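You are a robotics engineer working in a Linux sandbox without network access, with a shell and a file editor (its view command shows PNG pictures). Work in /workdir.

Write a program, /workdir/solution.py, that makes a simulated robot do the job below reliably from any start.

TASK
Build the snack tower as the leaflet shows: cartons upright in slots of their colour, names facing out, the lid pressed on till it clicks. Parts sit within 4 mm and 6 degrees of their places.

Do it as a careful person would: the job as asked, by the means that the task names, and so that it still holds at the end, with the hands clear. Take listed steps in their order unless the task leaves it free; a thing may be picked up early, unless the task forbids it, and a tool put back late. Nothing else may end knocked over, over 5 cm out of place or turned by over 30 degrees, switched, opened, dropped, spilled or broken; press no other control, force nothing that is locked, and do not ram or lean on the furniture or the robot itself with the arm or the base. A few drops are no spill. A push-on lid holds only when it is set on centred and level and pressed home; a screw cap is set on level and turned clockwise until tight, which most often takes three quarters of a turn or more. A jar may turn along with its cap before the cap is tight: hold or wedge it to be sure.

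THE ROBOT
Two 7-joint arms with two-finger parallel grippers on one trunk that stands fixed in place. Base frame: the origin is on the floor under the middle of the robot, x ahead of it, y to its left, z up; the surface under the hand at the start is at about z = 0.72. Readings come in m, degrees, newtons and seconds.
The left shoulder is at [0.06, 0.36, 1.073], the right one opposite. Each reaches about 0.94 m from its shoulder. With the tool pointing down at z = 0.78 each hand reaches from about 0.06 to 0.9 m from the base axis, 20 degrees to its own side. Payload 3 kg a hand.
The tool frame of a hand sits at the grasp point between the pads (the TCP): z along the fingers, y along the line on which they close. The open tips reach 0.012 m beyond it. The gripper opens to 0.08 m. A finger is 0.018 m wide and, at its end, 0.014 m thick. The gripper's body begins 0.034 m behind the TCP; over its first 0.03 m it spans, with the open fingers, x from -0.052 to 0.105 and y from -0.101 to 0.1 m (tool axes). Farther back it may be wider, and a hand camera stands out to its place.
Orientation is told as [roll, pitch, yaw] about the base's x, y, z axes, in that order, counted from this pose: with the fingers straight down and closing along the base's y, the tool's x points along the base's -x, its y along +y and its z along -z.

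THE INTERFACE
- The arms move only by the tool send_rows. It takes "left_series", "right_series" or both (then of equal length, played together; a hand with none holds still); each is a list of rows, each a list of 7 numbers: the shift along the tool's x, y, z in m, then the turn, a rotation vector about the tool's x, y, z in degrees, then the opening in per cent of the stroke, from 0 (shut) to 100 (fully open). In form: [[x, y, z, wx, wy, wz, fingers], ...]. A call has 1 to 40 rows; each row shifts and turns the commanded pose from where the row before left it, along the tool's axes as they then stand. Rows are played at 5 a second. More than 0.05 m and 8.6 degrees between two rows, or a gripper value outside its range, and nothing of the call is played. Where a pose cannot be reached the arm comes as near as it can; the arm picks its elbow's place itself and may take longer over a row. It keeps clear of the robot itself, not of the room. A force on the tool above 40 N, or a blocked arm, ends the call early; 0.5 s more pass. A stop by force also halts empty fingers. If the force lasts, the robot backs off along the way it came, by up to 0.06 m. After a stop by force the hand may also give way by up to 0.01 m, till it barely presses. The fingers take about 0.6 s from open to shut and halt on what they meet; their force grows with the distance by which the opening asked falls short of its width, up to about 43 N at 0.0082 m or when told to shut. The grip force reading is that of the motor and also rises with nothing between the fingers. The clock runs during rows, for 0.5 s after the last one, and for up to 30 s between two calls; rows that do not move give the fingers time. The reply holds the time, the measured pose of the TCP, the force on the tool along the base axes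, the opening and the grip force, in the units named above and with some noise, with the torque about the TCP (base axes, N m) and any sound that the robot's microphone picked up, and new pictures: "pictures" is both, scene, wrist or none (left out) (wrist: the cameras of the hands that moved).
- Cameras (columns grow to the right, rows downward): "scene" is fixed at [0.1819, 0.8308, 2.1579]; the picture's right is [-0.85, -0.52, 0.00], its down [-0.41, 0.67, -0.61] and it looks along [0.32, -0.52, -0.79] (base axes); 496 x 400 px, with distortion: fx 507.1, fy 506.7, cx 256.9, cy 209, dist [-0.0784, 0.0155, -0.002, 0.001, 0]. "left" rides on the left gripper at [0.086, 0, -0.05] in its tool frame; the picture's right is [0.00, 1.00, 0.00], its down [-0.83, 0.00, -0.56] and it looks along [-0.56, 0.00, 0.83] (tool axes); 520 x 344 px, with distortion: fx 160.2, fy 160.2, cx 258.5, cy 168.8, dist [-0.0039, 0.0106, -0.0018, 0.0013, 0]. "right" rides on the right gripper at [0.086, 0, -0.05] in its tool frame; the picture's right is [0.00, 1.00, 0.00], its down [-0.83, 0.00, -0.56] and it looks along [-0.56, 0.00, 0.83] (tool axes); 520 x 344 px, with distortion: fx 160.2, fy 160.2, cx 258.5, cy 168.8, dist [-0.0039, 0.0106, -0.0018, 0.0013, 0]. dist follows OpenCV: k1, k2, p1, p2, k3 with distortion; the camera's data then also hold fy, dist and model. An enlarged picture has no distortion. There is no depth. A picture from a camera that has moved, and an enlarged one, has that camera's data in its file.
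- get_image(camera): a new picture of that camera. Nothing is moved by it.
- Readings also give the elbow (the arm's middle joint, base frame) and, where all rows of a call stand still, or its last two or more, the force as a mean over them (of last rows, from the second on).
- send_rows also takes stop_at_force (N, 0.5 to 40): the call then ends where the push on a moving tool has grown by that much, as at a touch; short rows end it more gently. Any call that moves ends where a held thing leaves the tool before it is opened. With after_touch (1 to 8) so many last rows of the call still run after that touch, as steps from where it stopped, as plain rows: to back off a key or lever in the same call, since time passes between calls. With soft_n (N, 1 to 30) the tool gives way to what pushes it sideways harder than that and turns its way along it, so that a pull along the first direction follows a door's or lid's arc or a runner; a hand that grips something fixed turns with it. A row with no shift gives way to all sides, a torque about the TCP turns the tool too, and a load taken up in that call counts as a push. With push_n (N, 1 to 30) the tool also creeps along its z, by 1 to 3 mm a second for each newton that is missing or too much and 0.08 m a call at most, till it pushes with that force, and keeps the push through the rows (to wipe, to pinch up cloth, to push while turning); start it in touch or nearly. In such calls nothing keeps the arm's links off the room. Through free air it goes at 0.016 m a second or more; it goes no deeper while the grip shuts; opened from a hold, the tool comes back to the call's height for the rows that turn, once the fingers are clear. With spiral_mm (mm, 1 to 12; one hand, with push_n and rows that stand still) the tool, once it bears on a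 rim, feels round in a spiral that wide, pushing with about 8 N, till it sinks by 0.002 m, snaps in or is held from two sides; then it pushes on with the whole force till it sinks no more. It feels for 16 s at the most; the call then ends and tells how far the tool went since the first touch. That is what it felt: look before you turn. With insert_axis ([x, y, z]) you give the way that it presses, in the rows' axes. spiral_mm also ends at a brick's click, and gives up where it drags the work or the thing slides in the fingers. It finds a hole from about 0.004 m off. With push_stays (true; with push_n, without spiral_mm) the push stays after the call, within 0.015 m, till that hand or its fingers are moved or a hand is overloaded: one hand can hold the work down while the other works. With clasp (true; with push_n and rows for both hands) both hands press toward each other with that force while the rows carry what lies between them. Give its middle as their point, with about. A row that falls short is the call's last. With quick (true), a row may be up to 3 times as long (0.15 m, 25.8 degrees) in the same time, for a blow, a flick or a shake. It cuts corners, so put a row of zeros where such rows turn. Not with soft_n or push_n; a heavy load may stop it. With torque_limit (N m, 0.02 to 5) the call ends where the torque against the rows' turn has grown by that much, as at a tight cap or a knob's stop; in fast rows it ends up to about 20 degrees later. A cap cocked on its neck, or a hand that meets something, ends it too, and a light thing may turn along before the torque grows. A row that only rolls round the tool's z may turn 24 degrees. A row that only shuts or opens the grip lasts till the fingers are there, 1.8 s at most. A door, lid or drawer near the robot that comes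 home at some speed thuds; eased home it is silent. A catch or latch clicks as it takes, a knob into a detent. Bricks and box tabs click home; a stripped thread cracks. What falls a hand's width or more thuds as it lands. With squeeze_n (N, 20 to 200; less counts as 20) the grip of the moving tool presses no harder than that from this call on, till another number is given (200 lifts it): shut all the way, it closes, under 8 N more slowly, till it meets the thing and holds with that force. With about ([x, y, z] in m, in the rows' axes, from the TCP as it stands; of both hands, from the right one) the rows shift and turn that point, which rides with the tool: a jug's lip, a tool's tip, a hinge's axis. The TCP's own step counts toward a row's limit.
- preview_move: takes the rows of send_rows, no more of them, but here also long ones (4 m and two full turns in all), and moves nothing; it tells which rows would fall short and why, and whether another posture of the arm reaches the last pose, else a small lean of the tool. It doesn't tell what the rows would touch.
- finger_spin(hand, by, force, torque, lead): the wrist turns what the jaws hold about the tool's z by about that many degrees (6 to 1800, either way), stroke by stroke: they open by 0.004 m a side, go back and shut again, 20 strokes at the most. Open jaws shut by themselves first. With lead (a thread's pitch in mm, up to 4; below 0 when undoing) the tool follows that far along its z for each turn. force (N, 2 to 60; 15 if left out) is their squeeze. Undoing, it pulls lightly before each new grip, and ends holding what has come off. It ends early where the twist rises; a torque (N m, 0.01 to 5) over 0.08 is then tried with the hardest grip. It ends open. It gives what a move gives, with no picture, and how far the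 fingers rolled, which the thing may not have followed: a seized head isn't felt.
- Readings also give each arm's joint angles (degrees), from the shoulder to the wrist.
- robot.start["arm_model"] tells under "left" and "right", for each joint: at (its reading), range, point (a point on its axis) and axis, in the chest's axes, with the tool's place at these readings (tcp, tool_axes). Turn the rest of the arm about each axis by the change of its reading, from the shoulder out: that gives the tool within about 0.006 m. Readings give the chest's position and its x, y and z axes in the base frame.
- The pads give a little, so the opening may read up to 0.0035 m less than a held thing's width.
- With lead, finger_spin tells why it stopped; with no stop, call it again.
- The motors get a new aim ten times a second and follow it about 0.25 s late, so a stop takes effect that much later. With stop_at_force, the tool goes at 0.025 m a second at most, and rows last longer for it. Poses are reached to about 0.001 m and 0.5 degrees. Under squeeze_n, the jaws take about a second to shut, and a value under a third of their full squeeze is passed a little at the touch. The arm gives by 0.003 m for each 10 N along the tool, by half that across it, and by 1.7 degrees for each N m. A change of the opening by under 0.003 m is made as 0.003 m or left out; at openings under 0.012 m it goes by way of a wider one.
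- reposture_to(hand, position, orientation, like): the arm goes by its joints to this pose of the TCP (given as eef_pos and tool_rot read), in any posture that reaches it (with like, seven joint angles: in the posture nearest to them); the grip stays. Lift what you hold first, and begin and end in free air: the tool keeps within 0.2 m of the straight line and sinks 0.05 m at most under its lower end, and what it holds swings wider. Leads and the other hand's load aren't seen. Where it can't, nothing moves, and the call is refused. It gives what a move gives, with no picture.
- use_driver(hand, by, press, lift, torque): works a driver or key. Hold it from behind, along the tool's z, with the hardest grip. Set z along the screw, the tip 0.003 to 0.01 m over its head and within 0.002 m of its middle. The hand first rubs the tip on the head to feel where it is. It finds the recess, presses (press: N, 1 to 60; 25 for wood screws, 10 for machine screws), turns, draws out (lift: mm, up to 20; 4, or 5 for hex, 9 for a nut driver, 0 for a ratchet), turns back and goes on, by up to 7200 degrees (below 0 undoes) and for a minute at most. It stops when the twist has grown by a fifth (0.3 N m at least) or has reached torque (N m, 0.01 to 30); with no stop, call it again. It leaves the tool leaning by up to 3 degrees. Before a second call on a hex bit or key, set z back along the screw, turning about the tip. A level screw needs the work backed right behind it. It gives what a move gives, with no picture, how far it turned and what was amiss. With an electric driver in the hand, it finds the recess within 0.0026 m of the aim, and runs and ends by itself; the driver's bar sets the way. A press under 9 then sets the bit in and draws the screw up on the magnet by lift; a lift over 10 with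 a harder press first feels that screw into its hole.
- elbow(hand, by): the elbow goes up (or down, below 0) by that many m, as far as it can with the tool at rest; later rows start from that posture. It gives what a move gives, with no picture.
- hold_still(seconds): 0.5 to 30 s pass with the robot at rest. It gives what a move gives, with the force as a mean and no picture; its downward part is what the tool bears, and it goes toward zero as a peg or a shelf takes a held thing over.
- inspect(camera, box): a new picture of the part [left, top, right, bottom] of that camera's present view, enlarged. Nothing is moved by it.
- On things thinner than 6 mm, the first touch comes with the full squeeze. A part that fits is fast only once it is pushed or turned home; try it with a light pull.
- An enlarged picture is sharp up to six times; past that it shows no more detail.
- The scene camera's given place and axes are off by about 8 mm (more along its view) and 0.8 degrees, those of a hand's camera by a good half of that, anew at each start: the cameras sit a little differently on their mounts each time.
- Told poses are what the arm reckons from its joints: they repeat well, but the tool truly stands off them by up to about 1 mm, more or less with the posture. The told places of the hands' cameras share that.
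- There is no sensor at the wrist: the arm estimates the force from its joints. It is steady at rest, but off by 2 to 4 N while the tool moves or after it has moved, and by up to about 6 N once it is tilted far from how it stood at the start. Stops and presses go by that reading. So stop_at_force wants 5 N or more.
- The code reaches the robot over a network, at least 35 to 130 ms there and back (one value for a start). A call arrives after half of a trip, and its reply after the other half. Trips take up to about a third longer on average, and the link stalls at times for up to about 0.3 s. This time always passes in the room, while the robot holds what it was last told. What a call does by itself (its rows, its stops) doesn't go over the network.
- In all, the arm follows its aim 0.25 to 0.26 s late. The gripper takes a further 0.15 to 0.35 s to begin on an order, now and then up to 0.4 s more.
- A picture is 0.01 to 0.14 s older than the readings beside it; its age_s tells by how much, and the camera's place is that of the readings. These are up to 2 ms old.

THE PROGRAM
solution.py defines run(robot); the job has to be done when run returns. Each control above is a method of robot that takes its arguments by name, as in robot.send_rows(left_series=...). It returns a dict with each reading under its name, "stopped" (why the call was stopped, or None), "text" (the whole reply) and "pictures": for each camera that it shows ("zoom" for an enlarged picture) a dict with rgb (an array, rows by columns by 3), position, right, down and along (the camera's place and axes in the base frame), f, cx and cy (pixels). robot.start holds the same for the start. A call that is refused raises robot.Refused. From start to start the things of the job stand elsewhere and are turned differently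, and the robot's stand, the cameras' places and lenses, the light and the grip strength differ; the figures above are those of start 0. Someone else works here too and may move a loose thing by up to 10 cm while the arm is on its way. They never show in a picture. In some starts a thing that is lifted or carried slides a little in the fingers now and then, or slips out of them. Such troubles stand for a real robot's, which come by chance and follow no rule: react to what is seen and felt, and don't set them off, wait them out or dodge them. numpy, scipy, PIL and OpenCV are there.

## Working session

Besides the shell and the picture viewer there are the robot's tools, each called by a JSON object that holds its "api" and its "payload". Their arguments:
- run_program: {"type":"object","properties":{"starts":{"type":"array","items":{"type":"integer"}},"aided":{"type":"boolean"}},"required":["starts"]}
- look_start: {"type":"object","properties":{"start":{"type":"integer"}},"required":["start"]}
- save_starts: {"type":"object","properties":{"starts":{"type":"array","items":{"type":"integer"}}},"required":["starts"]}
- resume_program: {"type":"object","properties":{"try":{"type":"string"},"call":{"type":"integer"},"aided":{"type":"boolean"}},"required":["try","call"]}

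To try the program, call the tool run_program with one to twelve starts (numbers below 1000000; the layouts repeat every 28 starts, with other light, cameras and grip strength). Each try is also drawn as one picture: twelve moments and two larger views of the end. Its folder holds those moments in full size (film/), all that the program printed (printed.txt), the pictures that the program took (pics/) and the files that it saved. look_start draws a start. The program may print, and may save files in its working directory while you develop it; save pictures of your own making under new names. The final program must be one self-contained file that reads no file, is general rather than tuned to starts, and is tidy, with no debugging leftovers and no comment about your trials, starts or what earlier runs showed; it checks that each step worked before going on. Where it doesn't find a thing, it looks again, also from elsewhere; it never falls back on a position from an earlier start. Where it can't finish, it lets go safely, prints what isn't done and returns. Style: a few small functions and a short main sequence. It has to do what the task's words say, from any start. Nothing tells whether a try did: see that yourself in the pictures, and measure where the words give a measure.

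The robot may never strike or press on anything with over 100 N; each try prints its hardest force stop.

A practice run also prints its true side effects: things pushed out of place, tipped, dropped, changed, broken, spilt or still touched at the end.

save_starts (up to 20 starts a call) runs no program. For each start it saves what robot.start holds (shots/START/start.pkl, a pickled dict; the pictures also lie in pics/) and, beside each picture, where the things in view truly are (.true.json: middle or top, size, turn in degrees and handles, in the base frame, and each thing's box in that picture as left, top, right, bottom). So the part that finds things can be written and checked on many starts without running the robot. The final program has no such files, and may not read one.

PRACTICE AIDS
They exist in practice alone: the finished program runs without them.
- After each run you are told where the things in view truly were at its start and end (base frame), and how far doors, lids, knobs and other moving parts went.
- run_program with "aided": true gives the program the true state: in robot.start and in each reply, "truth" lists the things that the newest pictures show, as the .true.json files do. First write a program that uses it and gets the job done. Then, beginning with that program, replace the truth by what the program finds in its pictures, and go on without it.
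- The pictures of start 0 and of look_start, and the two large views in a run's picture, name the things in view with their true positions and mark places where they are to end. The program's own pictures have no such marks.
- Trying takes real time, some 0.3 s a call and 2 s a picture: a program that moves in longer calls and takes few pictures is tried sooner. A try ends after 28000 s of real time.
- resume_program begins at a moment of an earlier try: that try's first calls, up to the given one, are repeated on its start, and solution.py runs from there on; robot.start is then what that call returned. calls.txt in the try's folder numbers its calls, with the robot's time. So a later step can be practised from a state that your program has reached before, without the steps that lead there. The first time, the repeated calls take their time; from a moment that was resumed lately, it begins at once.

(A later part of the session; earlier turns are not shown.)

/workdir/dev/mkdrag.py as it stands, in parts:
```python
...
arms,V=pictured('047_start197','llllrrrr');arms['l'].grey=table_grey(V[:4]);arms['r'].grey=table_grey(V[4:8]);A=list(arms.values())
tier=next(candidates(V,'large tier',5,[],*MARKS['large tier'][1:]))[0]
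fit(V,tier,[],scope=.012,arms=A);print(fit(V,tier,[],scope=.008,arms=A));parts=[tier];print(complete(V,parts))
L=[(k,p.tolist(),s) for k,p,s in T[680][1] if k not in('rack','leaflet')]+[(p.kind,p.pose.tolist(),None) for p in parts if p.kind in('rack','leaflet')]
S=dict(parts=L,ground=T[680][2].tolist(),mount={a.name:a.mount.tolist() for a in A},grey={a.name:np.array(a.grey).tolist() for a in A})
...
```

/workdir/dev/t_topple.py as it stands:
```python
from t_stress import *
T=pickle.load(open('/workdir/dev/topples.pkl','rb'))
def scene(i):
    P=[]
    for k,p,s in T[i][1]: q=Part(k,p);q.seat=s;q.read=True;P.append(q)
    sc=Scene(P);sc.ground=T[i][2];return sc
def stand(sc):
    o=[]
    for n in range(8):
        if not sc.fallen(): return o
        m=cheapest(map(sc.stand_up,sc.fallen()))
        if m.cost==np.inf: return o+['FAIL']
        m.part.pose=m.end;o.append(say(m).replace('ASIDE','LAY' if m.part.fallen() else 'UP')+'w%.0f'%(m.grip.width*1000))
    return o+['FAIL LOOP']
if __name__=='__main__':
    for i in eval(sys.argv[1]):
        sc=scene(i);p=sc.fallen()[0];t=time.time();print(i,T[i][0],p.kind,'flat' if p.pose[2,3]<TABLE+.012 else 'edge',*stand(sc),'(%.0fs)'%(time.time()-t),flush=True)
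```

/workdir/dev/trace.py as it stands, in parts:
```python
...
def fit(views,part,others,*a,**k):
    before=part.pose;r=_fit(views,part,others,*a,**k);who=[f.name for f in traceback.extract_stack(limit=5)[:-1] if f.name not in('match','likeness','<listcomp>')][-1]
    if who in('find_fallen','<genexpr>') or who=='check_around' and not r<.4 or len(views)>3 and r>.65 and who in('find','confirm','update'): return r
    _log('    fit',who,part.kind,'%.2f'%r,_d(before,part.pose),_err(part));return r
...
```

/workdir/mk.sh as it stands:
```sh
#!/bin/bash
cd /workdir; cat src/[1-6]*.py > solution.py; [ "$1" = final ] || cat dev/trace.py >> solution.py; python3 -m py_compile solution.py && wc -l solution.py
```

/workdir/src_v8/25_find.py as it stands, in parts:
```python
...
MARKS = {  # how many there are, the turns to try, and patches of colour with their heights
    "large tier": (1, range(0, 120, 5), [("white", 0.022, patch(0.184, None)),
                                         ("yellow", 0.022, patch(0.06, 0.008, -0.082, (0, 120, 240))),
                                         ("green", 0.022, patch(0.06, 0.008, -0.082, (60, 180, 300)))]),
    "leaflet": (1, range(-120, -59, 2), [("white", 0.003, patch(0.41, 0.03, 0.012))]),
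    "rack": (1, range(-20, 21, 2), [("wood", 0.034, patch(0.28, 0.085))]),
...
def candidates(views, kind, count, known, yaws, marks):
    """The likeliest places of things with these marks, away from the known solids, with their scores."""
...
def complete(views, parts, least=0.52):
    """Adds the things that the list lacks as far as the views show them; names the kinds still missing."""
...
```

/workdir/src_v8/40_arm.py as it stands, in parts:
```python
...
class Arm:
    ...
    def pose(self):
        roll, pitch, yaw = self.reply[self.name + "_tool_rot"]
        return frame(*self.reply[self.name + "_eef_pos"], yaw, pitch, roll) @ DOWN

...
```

```bash
cd /workdir/dev && python3 - <<'E'
s=open('mkdrag.py').read()
a=s.index("tier=next(candidates");b=s.index("L=[(k,p.tolist()")
s=s[:a]+'''for tier,_ in candidates(V,'large tier',5,[],*MARKS['large tier'][1:]):
    fit(V,tier,[],scope=.012,arms=A);f=fit(V,tier,[],scope=.008,arms=A);print(f,tier.pose[:3,3])
    if f>.5: break
    for a in A: a.mount=np.eye(4)
parts=[tier];print(complete(V,parts,.68) and complete(V,parts))
print([(k,p[:3,3].round(3).tolist()) for k,p,s in T[680][1]])
'''+s[b:]
open('mkdrag.py','w').write(s)
E
export OMP_NUM_THREADS=1; python3 mkdrag.py 5 1 0; cat pv.py; ls ../runs/047_start197 ../runs/047_start197/pics | head -40
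```

```text
1622 solution.py
0.22707797772065125 [ 1.02172222 -0.08392357  0.72      ]
0.7262434290335624 [ 0.80559861 -0.020197    0.72      ]
[]
[('leaflet', [0.948, -0.102, 0.72]), ('rack', [0.715, -0.471, 0.72]), ('lid', [0.629, -0.176, 0.72]), ('topper', [0.675, -0.295, 0.726]), ('stand', [0.675, -0.295, 0.72]), ('large tier', [0.732, 0.0, 0.72]), ('yellow', [0.681, 0.039, 0.726]), ('yellow', [0.725, -0.065, 0.726]), ('yellow', [0.792, 0.025, 0.726]), ('green', [0.673, -0.025, 0.726]), ('green', [0.784, -0.039, 0.726]), ('green', [0.74, 0.065, 0.726]), ('column', [0.732, 0.0, 0.726]), ('small tier', [0.732, 0.0, 0.816]), ('purple', [0.701, 0.023, 0.822]), ('purple', [0.673, -0.388, 0.72]), ('purple', [0.599, -0.347, 0.72]), ('purple', [0.663, -0.095, 0.739])]
# views from the pictures that a try saved
from common import *
import json
def _cam(j):
    t=frame(*j['position']);t[:3,:3]=Rotation.from_matrix(np.column_stack([j[a] for a in('right','down','along')])).as_matrix();return t
CAM=frame(.086,0,-.05);CAM[:3,:3]=Rotation.from_matrix(np.column_stack([[0,1,0],[-.826,0,-.5635],[-.5635,0,.826]])).as_matrix()
def pictured(run,hands,gap=.08):
    arms={n[0]:FakeArm(n) for n in SIDES};V=[]
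    for f,h in zip(sorted(glob.glob(f'/workdir/runs/{run}/pics/*zoom.png')),hands):
        j=json.load(open(f[:-3]+'json'));j['rgb']=cv2.imread(f)[...,::-1];tool=_cam(j)@inv(CAM)
        v=View(arms[h],j,tool,gap);v.tool=tool;v.file=f[-12:];V.append(v)
    return arms,V
../runs/047_start197:
calls.txt
film
film.png
pics
printed.txt
solution.py

../runs/047_start197/pics:
000_left.json
000_left.png
000_right.json
000_right.png
000_scene.json
000_scene.png
004_zoom.json
004_zoom.png
006_zoom.json
006_zoom.png
009_zoom.json
009_zoom.png
011_zoom.json
011_zoom.png
015_zoom.json
015_zoom.png
018_zoom.json
018_zoom.png
021_zoom.json
021_zoom.png
023_zoom.json
023_zoom.png
026_zoom.json
026_zoom.png
028_zoom.json
028_zoom.png
031_zoom.json
031_zoom.png
036_zoom.json
036_zoom.png
038_zoom.json
```

{"api": "resume_program", "payload": {"try": "047_start197", "call": 383, "aided": true}}

```text
start 197: the program ran to its end; ended at 951 s after 82 calls; force stops 0; side effects: none; picture: runs/050_start197/film.png
truly, at the start (base frame, m): large round tier middle [0.796, -0.02, 0.731], turned -90.0 degrees; yellow wafer carton middle [0.667, 0.19, 0.764], turned 92.0 degrees; green cracker carton middle [0.838, 0.265, 0.764], turned -73.0 degrees; yellow wafer carton middle [0.784, 0.208, 0.764], turned -120.0 degrees; green cracker carton middle [0.737, 0.132, 0.764], turned 175.0 degrees; yellow wafer carton middle [0.719, 0.256, 0.764], turned -145.0 degrees; green cracker carton middle [0.601, 0.002, 0.764], turned -66.0 degrees; gold square column middle [0.897, 0.137, 0.771], turned 105.0 degrees; small round tier middle [0.827, -0.316, 0.762], turned -85.0 degrees; purple sweet carton middle [0.673, -0.388, 0.755], turned 166.0 degrees; purple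 sweet carton middle [0.732, -0.173, 0.755], turned 62.0 degrees; purple sweet carton middle [0.647, -0.084, 0.755], turned -34.0 degrees; purple sweet carton middle [0.599, -0.347, 0.755], turned -70.0 degrees; pink thank-you topper middle [0.676, -0.295, 0.78], turned -90.0 degrees; round lid with gold knob middle [0.629, -0.177, 0.738], turned -89.0 degrees; banknote on a skewer middle [0.652, -0.45, 0.849], turned -90.0 degrees
truly, at the end (base frame, m): large round tier middle [0.725, 0.005, 0.731], turned -127.0 degrees; yellow wafer carton middle [0.724, -0.064, 0.77], turned -7.0 degrees; green cracker carton middle [0.741, 0.065, 0.77], turned 173.0 degrees; yellow wafer carton middle [0.793, 0.025, 0.77], turned 113.0 degrees; green cracker carton middle [0.672, -0.025, 0.77], turned -69.0 degrees; yellow wafer carton middle [0.68, 0.04, 0.77], turned -128.0 degrees; green cracker carton middle [0.784, -0.04, 0.77], turned 52.0 degrees; gold square column middle [0.733, 0.0, 0.777], turned -37.0 degrees; small round tier middle [0.732, 0.0, 0.858], turned 141.0 degrees; purple sweet carton middle [0.673, -0.388, 0.755], turned 166.0 degrees; purple sweet carton middle [0.702, 0.023, 0.857], turned -129.0 degrees; purple sweet carton middle [0.602, -0.044, 0.739], turned 119.0 degrees; purple sweet carton middle [0.599, -0.347, 0.755], turned -70.0 degrees; pink thank-you topper middle [0.676, -0.295, 0.78], turned -90.0 degrees; round lid with gold knob middle [0.629, -0.177, 0.738], turned -89.0 degrees; banknote on a skewer middle [0.592, -0.495, 0.849], turned -90.0 degrees
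drag tilt 10 yaw 105 want [ 40. -69.] got [ 39. -70.   0.] turn 146.0 32.0 z 0.739
drag tilt 40 yaw -120 want [-27.  75.] got [-29.  78.   0.] turn 32.0 -108.0 z 0.739
drag tilt 10 yaw 105 want [ 10. -39.] got [ 10. -43.   0.] turn -108.0 54.0 z 0.739
drag tilt 10 yaw 60 want [-64.  49.] got [-67.  47.   0.] turn 54.0 20.0 z 0.739
drag tilt 20 yaw 30 want [-43.  68.] got [-43.  59.   0.] turn 20.0 119.0 z 0.739
['purple', 'lid', 'topper']
real 104s cpu 11s views 18
```

```bash
cd /workdir && cut -c1-220 runs/050_start197/log.txt | grep -v "view " | head -60
```

```text
   0.0 survey call 2
 795.9     elbow left [0.21, 0.314, 1.3589] [2.2, 15.1, 29.2, 105.4, -8.0, 61.5, 34.5]
 803.2     elbow left [0.3171, 0.2881, 1.261] [9.6, 40.9, 19.7, 64.9, -13.0, 76.3, -122.2]
 826.3     elbow right [0.31, -0.271, 1.263] [17.4, 39.8, 7.3, 65.1, -5.0, 75.5, -125.7]
 829.6     fit update column nan [-0.0 0.0 0.0 | 0.0 0.0 0.0] ERR [-0.7 -0.8  0.5] yaw -90 tilt 0/0
 829.6 drag purple cost 0.4 side -1 tilt 82 w0 (0.6631 -0.0963 0.7390 y146.1 t90.0) -> None (0.7031 -0.1656 0.7390 y146.1 t90.0) call 26
 839.9     fit confirm purple 0.99 [-0.0 -2.0 -1.8 | 0.1 0.0 0.0] ERR [-0.2  1.8  0. ] yaw 0 tilt 90/90
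 845.8     !call 31 right stopped: stopped in row 7 (right hand): the force on the tool changed by as much as was asked; the commanded pose now lies on the row's line, as far along as the tool got heard: None F [1.0, -1.
 852.6     fit confirm purple 0.94 [-0.0 -0.7 -2.2 | -0.0 -0.0 -0.0] ERR [-0.3  2.   0. ] yaw 114 tilt 90/90
 852.6 drag purple cost 1.0 side -1 tilt 88 w0 (0.7017 -0.1635 0.7390 y146.2 t90.0) -> None (0.6743 -0.0883 0.7390 y146.2 t90.0) call 36
 862.4     fit confirm purple 0.79 [-0.0 2.4 3.5 | -0.8 -0.0 -0.0] ERR [ 1.  -2.3  0. ] yaw 113 tilt 90/90
 867.8     !call 41 right stopped: stopped in row 6 (right hand): the force on the tool changed by as much as was asked; the commanded pose now lies on the row's line, as far along as the tool got heard: None F [1.8, 0.0
 874.7     fit confirm purple 0.75 [-0.0 2.5 0.7 | 1.2 0.0 0.0] ERR [ 0.6 -3.2  0. ] yaw -105 tilt 90/90
 874.7 drag purple cost 0.6 side -1 tilt 83 w0 (0.6734 -0.0910 0.7390 y146.6 t90.0) -> None (0.6837 -0.1296 0.7390 y146.6 t90.0) call 46
 883.4     fit confirm purple 0.99 [-0.0 -3.6 -3.6 | -0.3 -0.0 -0.0] ERR [-0.5  1.7  0. ] yaw -106 tilt 90/90
 888.8     !call 51 right stopped: stopped in row 5 (right hand): the force on the tool changed by as much as was asked; the commanded pose now lies on the row's line, as far along as the tool got heard: None F [0.8, 0.3
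 894.3     fit confirm purple 0.94 [-0.0 -0.5 -1.3 | -0.4 -0.0 -0.0] ERR [-0.3  1.9  0. ] yaw 92 tilt 90/90
 894.3 drag purple cost 1.0 side -1 tilt 89 w0 (0.6827 -0.1285 0.7390 y145.9 t90.0) -> None (0.6192 -0.0798 0.7390 y145.9 t90.0) call 56
 898.0     fit confirm purple 0.97 [-0.0 -1.6 2.2 | 0.3 0.0 0.0] ERR [2.5 2.2 0. ] yaw 92 tilt 90/90
 904.2     !call 61 right stopped: stopped in row 9 (right hand): the force on the tool changed by as much as was asked; the commanded pose now lies on the row's line, as far along as the tool got heard: None F [-0.1, -1
 911.1     fit confirm purple 0.94 [0.0 0.8 -0.1 | -0.2 -0.0 -0.0] ERR [2.7 2.8 0. ] yaw 126 tilt 90/90
 911.1 drag purple cost 1.0 side 1 tilt 99 w0 (0.6187 -0.0806 0.7390 y146.0 t90.0) -> None (0.5759 -0.0130 0.7390 y146.0 t90.0) call 66
 919.5     elbow right [0.0051, -0.3628, 1.3948] [-11.6, -23.8, -9.5, 137.2, -4.4, 66.5, -18.8]
 929.0     elbow left [0.3108, 0.2078, 1.2171] [26.0, 49.9, 19.0, 85.1, -46.5, 48.6, 99.6]
 929.9     fit confirm purple 0.82 [0.0 -3.8 -0.7 | -1.3 -0.0 -0.0] ERR [3.8 5.7 0. ] yaw 125 tilt 90/90
 935.6     !call 76 left stopped: stopped in row 7 (left hand): the force on the tool changed by as much as was asked; the commanded pose now lies on the row's line, as far along as the tool got heard: None F [2.3, 0.1, 
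 942.3     fit confirm purple 0.74 [0.0 4.1 -1.6 | 0.6 0.0 0.0] ERR [-1.1  8.4  0. ] yaw 26 tilt 90/90
 942.3 withdraw call 80
 942.3 empty_hands call 80
```

View /workdir/runs/050_start197/film.png

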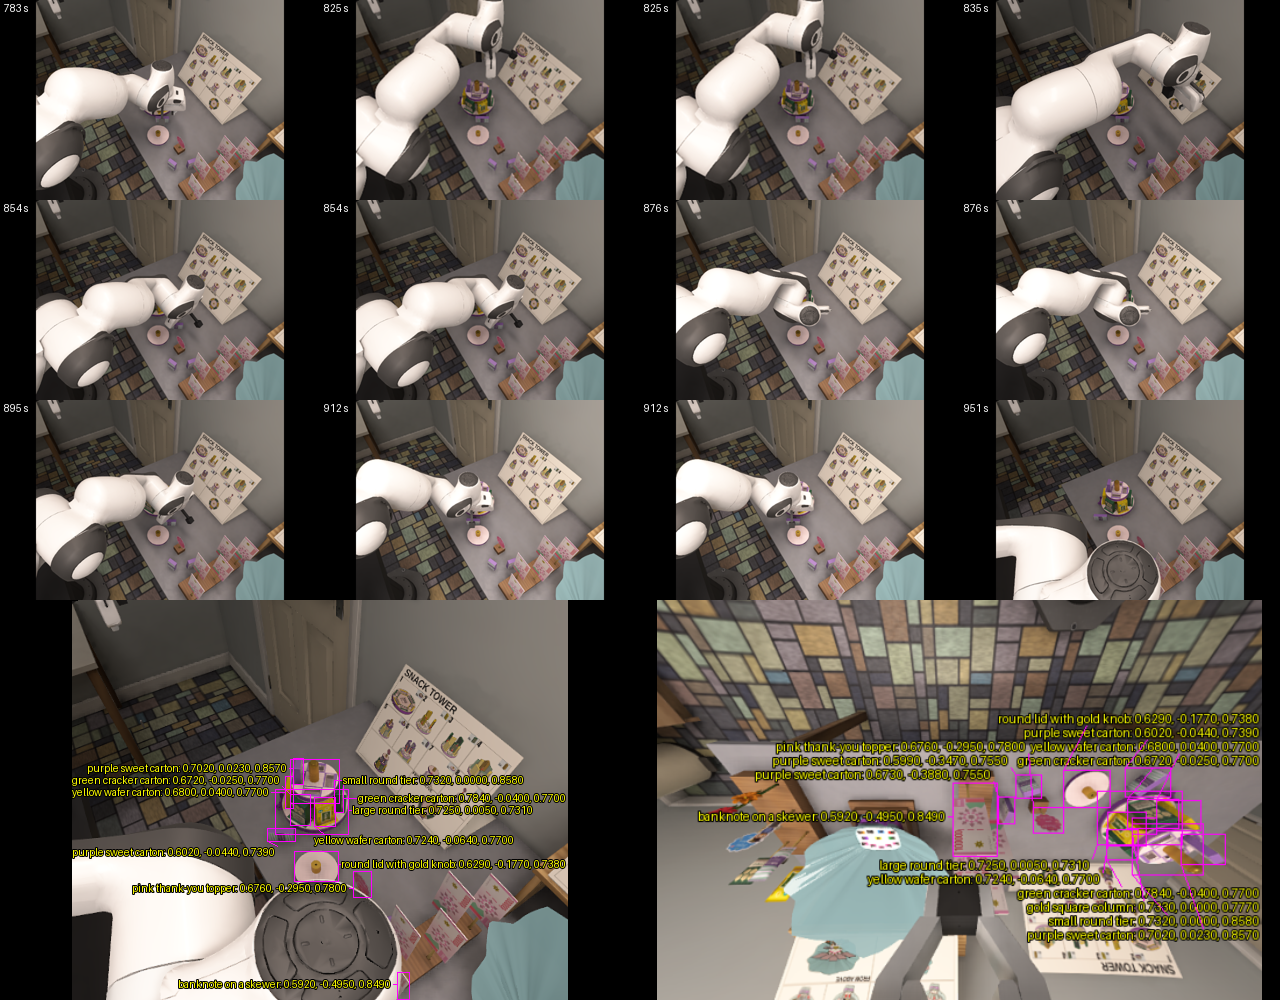

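```bash
cd /workdir/dev && export OMP_NUM_THREADS=1; python3 mkdrag.py 0 0 1 | head -3
```

```text
1622 solution.py
0.22707797772065125 [ 1.02172222 -0.08392357  0.72      ]
0.7262434290335624 [ 0.80559861 -0.020197    0.72      ]
```

{"api": "resume_program", "payload": {"try": "047_start197", "call": 383, "aided": true}}

```text
start 197: the program ran to its end; ended at 1140 s after 192 calls; force stops 0; side effects: none; picture: runs/051_start197/film.png
truly, at the start (base frame, m): large round tier middle [0.796, -0.02, 0.731], turned -90.0 degrees; yellow wafer carton middle [0.667, 0.19, 0.764], turned 92.0 degrees; green cracker carton middle [0.838, 0.265, 0.764], turned -73.0 degrees; yellow wafer carton middle [0.784, 0.208, 0.764], turned -120.0 degrees; green cracker carton middle [0.737, 0.132, 0.764], turned 175.0 degrees; yellow wafer carton middle [0.719, 0.256, 0.764], turned -145.0 degrees; green cracker carton middle [0.601, 0.002, 0.764], turned -66.0 degrees; gold square column middle [0.897, 0.137, 0.771], turned 105.0 degrees; small round tier middle [0.827, -0.316, 0.762], turned -85.0 degrees; purple sweet carton middle [0.673, -0.388, 0.755], turned 166.0 degrees; purple sweet carton middle [0.732, -0.173, 0.755], turned 62.0 degrees; purple sweet carton middle [0.647, -0.084, 0.755], turned -34.0 degrees; purple sweet carton middle [0.599, -0.347, 0.755], turned -70.0 degrees; pink thank-you topper middle [0.676, -0.295, 0.78], turned -90.0 degrees; round lid with gold knob middle [0.629, -0.177, 0.738], turned -89.0 degrees; banknote on a skewer middle [0.652, -0.45, 0.849], turned -90.0 degrees
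truly, at the end (base frame, m): large round tier middle [0.725, 0.005, 0.731], turned -127.0 degrees; yellow wafer carton middle [0.724, -0.064, 0.77], turned -7.0 degrees; green cracker carton middle [0.741, 0.065, 0.77], turned 173.0 degrees; yellow wafer carton middle [0.793, 0.025, 0.77], turned 113.0 degrees; green cracker carton middle [0.672, -0.025, 0.77], turned -69.0 degrees; yellow wafer carton middle [0.68, 0.04, 0.77], turned -128.0 degrees; green cracker carton middle [0.784, -0.04, 0.77], turned 52.0 degrees; gold square column middle [0.733, 0.0, 0.777], turned -37.0 degrees; small round tier middle [0.733, 0.0, 0.858], turned 141.0 degrees; purple sweet carton middle [0.708, -0.03, 0.857], turned -40.0 degrees; purple sweet carton middle [0.702, 0.024, 0.857], turned -129.0 degrees; purple sweet carton middle [0.763, -0.025, 0.857], turned 51.0 degrees; pink thank-you topper middle [0.732, -0.001, 0.96], turned -128.0 degrees; round lid with gold knob middle [0.733, 0.0, 0.912], turned 140.0 degrees; banknote on a skewer middle [0.592, -0.495, 0.849], turned -90.0 degrees; banknote on a skewer middle [0.652, -0.448, 0.849], turned -90.0 degrees
drag tilt 10 yaw 105 want [ 20. -35.] got [ 21. -34.   0.] turn 146.0 114.0 z 0.739
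[]
real 248s cpu 17s views 48
```

```bash
cd /workdir && cut -c1-170 runs/051_start197/log.txt | grep -E "take|drag|RAISED|put_in.*purple|fit put_in" | head -40; ./mk.sh final; awk 'length>120' solution.py | wc -l; cp solution.py final_v9.py; rm -rf src_v9; cp -r src src_v9; python3 -c "import ast;ast.parse(open('solution.py').read())"; python3 -m pyflakes solution.py 2>&1 | head
```

```text
 840.2 drag purple cost 10.4 side -1 tilt 82 w0 (0.6650 -0.0932 0.7390 y145.2 t90.0) -> None (0.6850 -0.1278 0.7390 y145.2 t90.0) call 28
 856.4 take purple cost 3.8 side -1 tilt 65 w16 (0.6838 -0.1283 0.7390 y146.1 t90.0) -> None (0.8275 -0.2703 0.7390 y-60.0 t90.0) call 37
 883.1 take purple cost 1.8 side -1 tilt 45 w16 (0.8271 -0.2718 0.7390 y-58.5 t90.0) -> None (0.7950 -0.1650 0.7200 y-90.0 t0.0) call 51
 916.0 take purple cost 0.8 side -1 tilt 0 w38 (0.7929 -0.1680 0.7200 y89.7 t0.0) -> 2 (0.7634 -0.0245 0.8220 y52.7 t0.0) call 69
 942.8     fit put_in purple 0.80 [0.1 -0.3 -0.2 | -0.9 -0.0 -0.3] ERR [ 3.  -2.  -0.2] yaw 0 tilt 0/1
 942.8 take purple cost 4.3 side -1 tilt 10 w41 (0.6000 -0.3481 0.7200 y-70.6 t0.0) -> None (0.6600 0.1800 0.7200 y120.0 t0.0) call 85
 970.0 take purple cost 0.7 side 1 tilt 10 w38 (0.6608 0.1801 0.7200 y118.8 t0.0) -> 3 (0.7591 0.0285 0.8220 y141.4 t0.0) call 98
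1005.8     fit put_in purple 0.67 [-1.5 -0.5 -0.3 | 0.5 -0.9 3.0] ERR [ 1.4 -1.7 -0.3] yaw 4 tilt 0/1
1005.8 take purple cost 8.8 side -1 tilt 20 w41 (0.6734 -0.3894 0.7200 y165.3 t0.0) -> None (0.7650 -0.3000 0.7200 y60.0 t0.0) call 115
1036.7 take purple cost 0.7 side -1 tilt 10 w38 (0.7631 -0.2999 0.7200 y58.9 t0.0) -> 1 (0.7070 -0.0325 0.8220 y-39.2 t0.0) call 128
1065.8     fit put_in purple 0.96 [0.3 3.0 -0.0 | -1.1 -0.2 1.7] ERR [ 3.4  2.1 -0. ] yaw 1 tilt 0/1
1065.8 take lid cost 0.2 side -1 tilt 10 w24 (0.6299 -0.1769 0.7200 y2.3 t0.0) -> 0 (0.7329 -0.0008 0.8940 y-130.0 t0.0) call 144
1097.0     fit put_in lid 0.66 [-0.2 -0.5 0.1 | 0.0 0.6 0.0] ERR [1.9 0.4 0.1] yaw 92 tilt 0/1
1097.0 take topper cost 1.1 side -1 tilt 10 w2 (0.6761 -0.2958 0.7260 y-91.3 t0.5) -> 0 (0.7353 0.0001 0.9055 y-129.1 t0.0) call 164
1133.2     fit put_in topper 0.77 [1.5 0.4 0.2 | -0.5 0.8 0.5] ERR [ 1.5 -0.6  0.2] yaw 1 tilt 2/1
1531 solution.py
0
python3.13: No module named pyflakes
```

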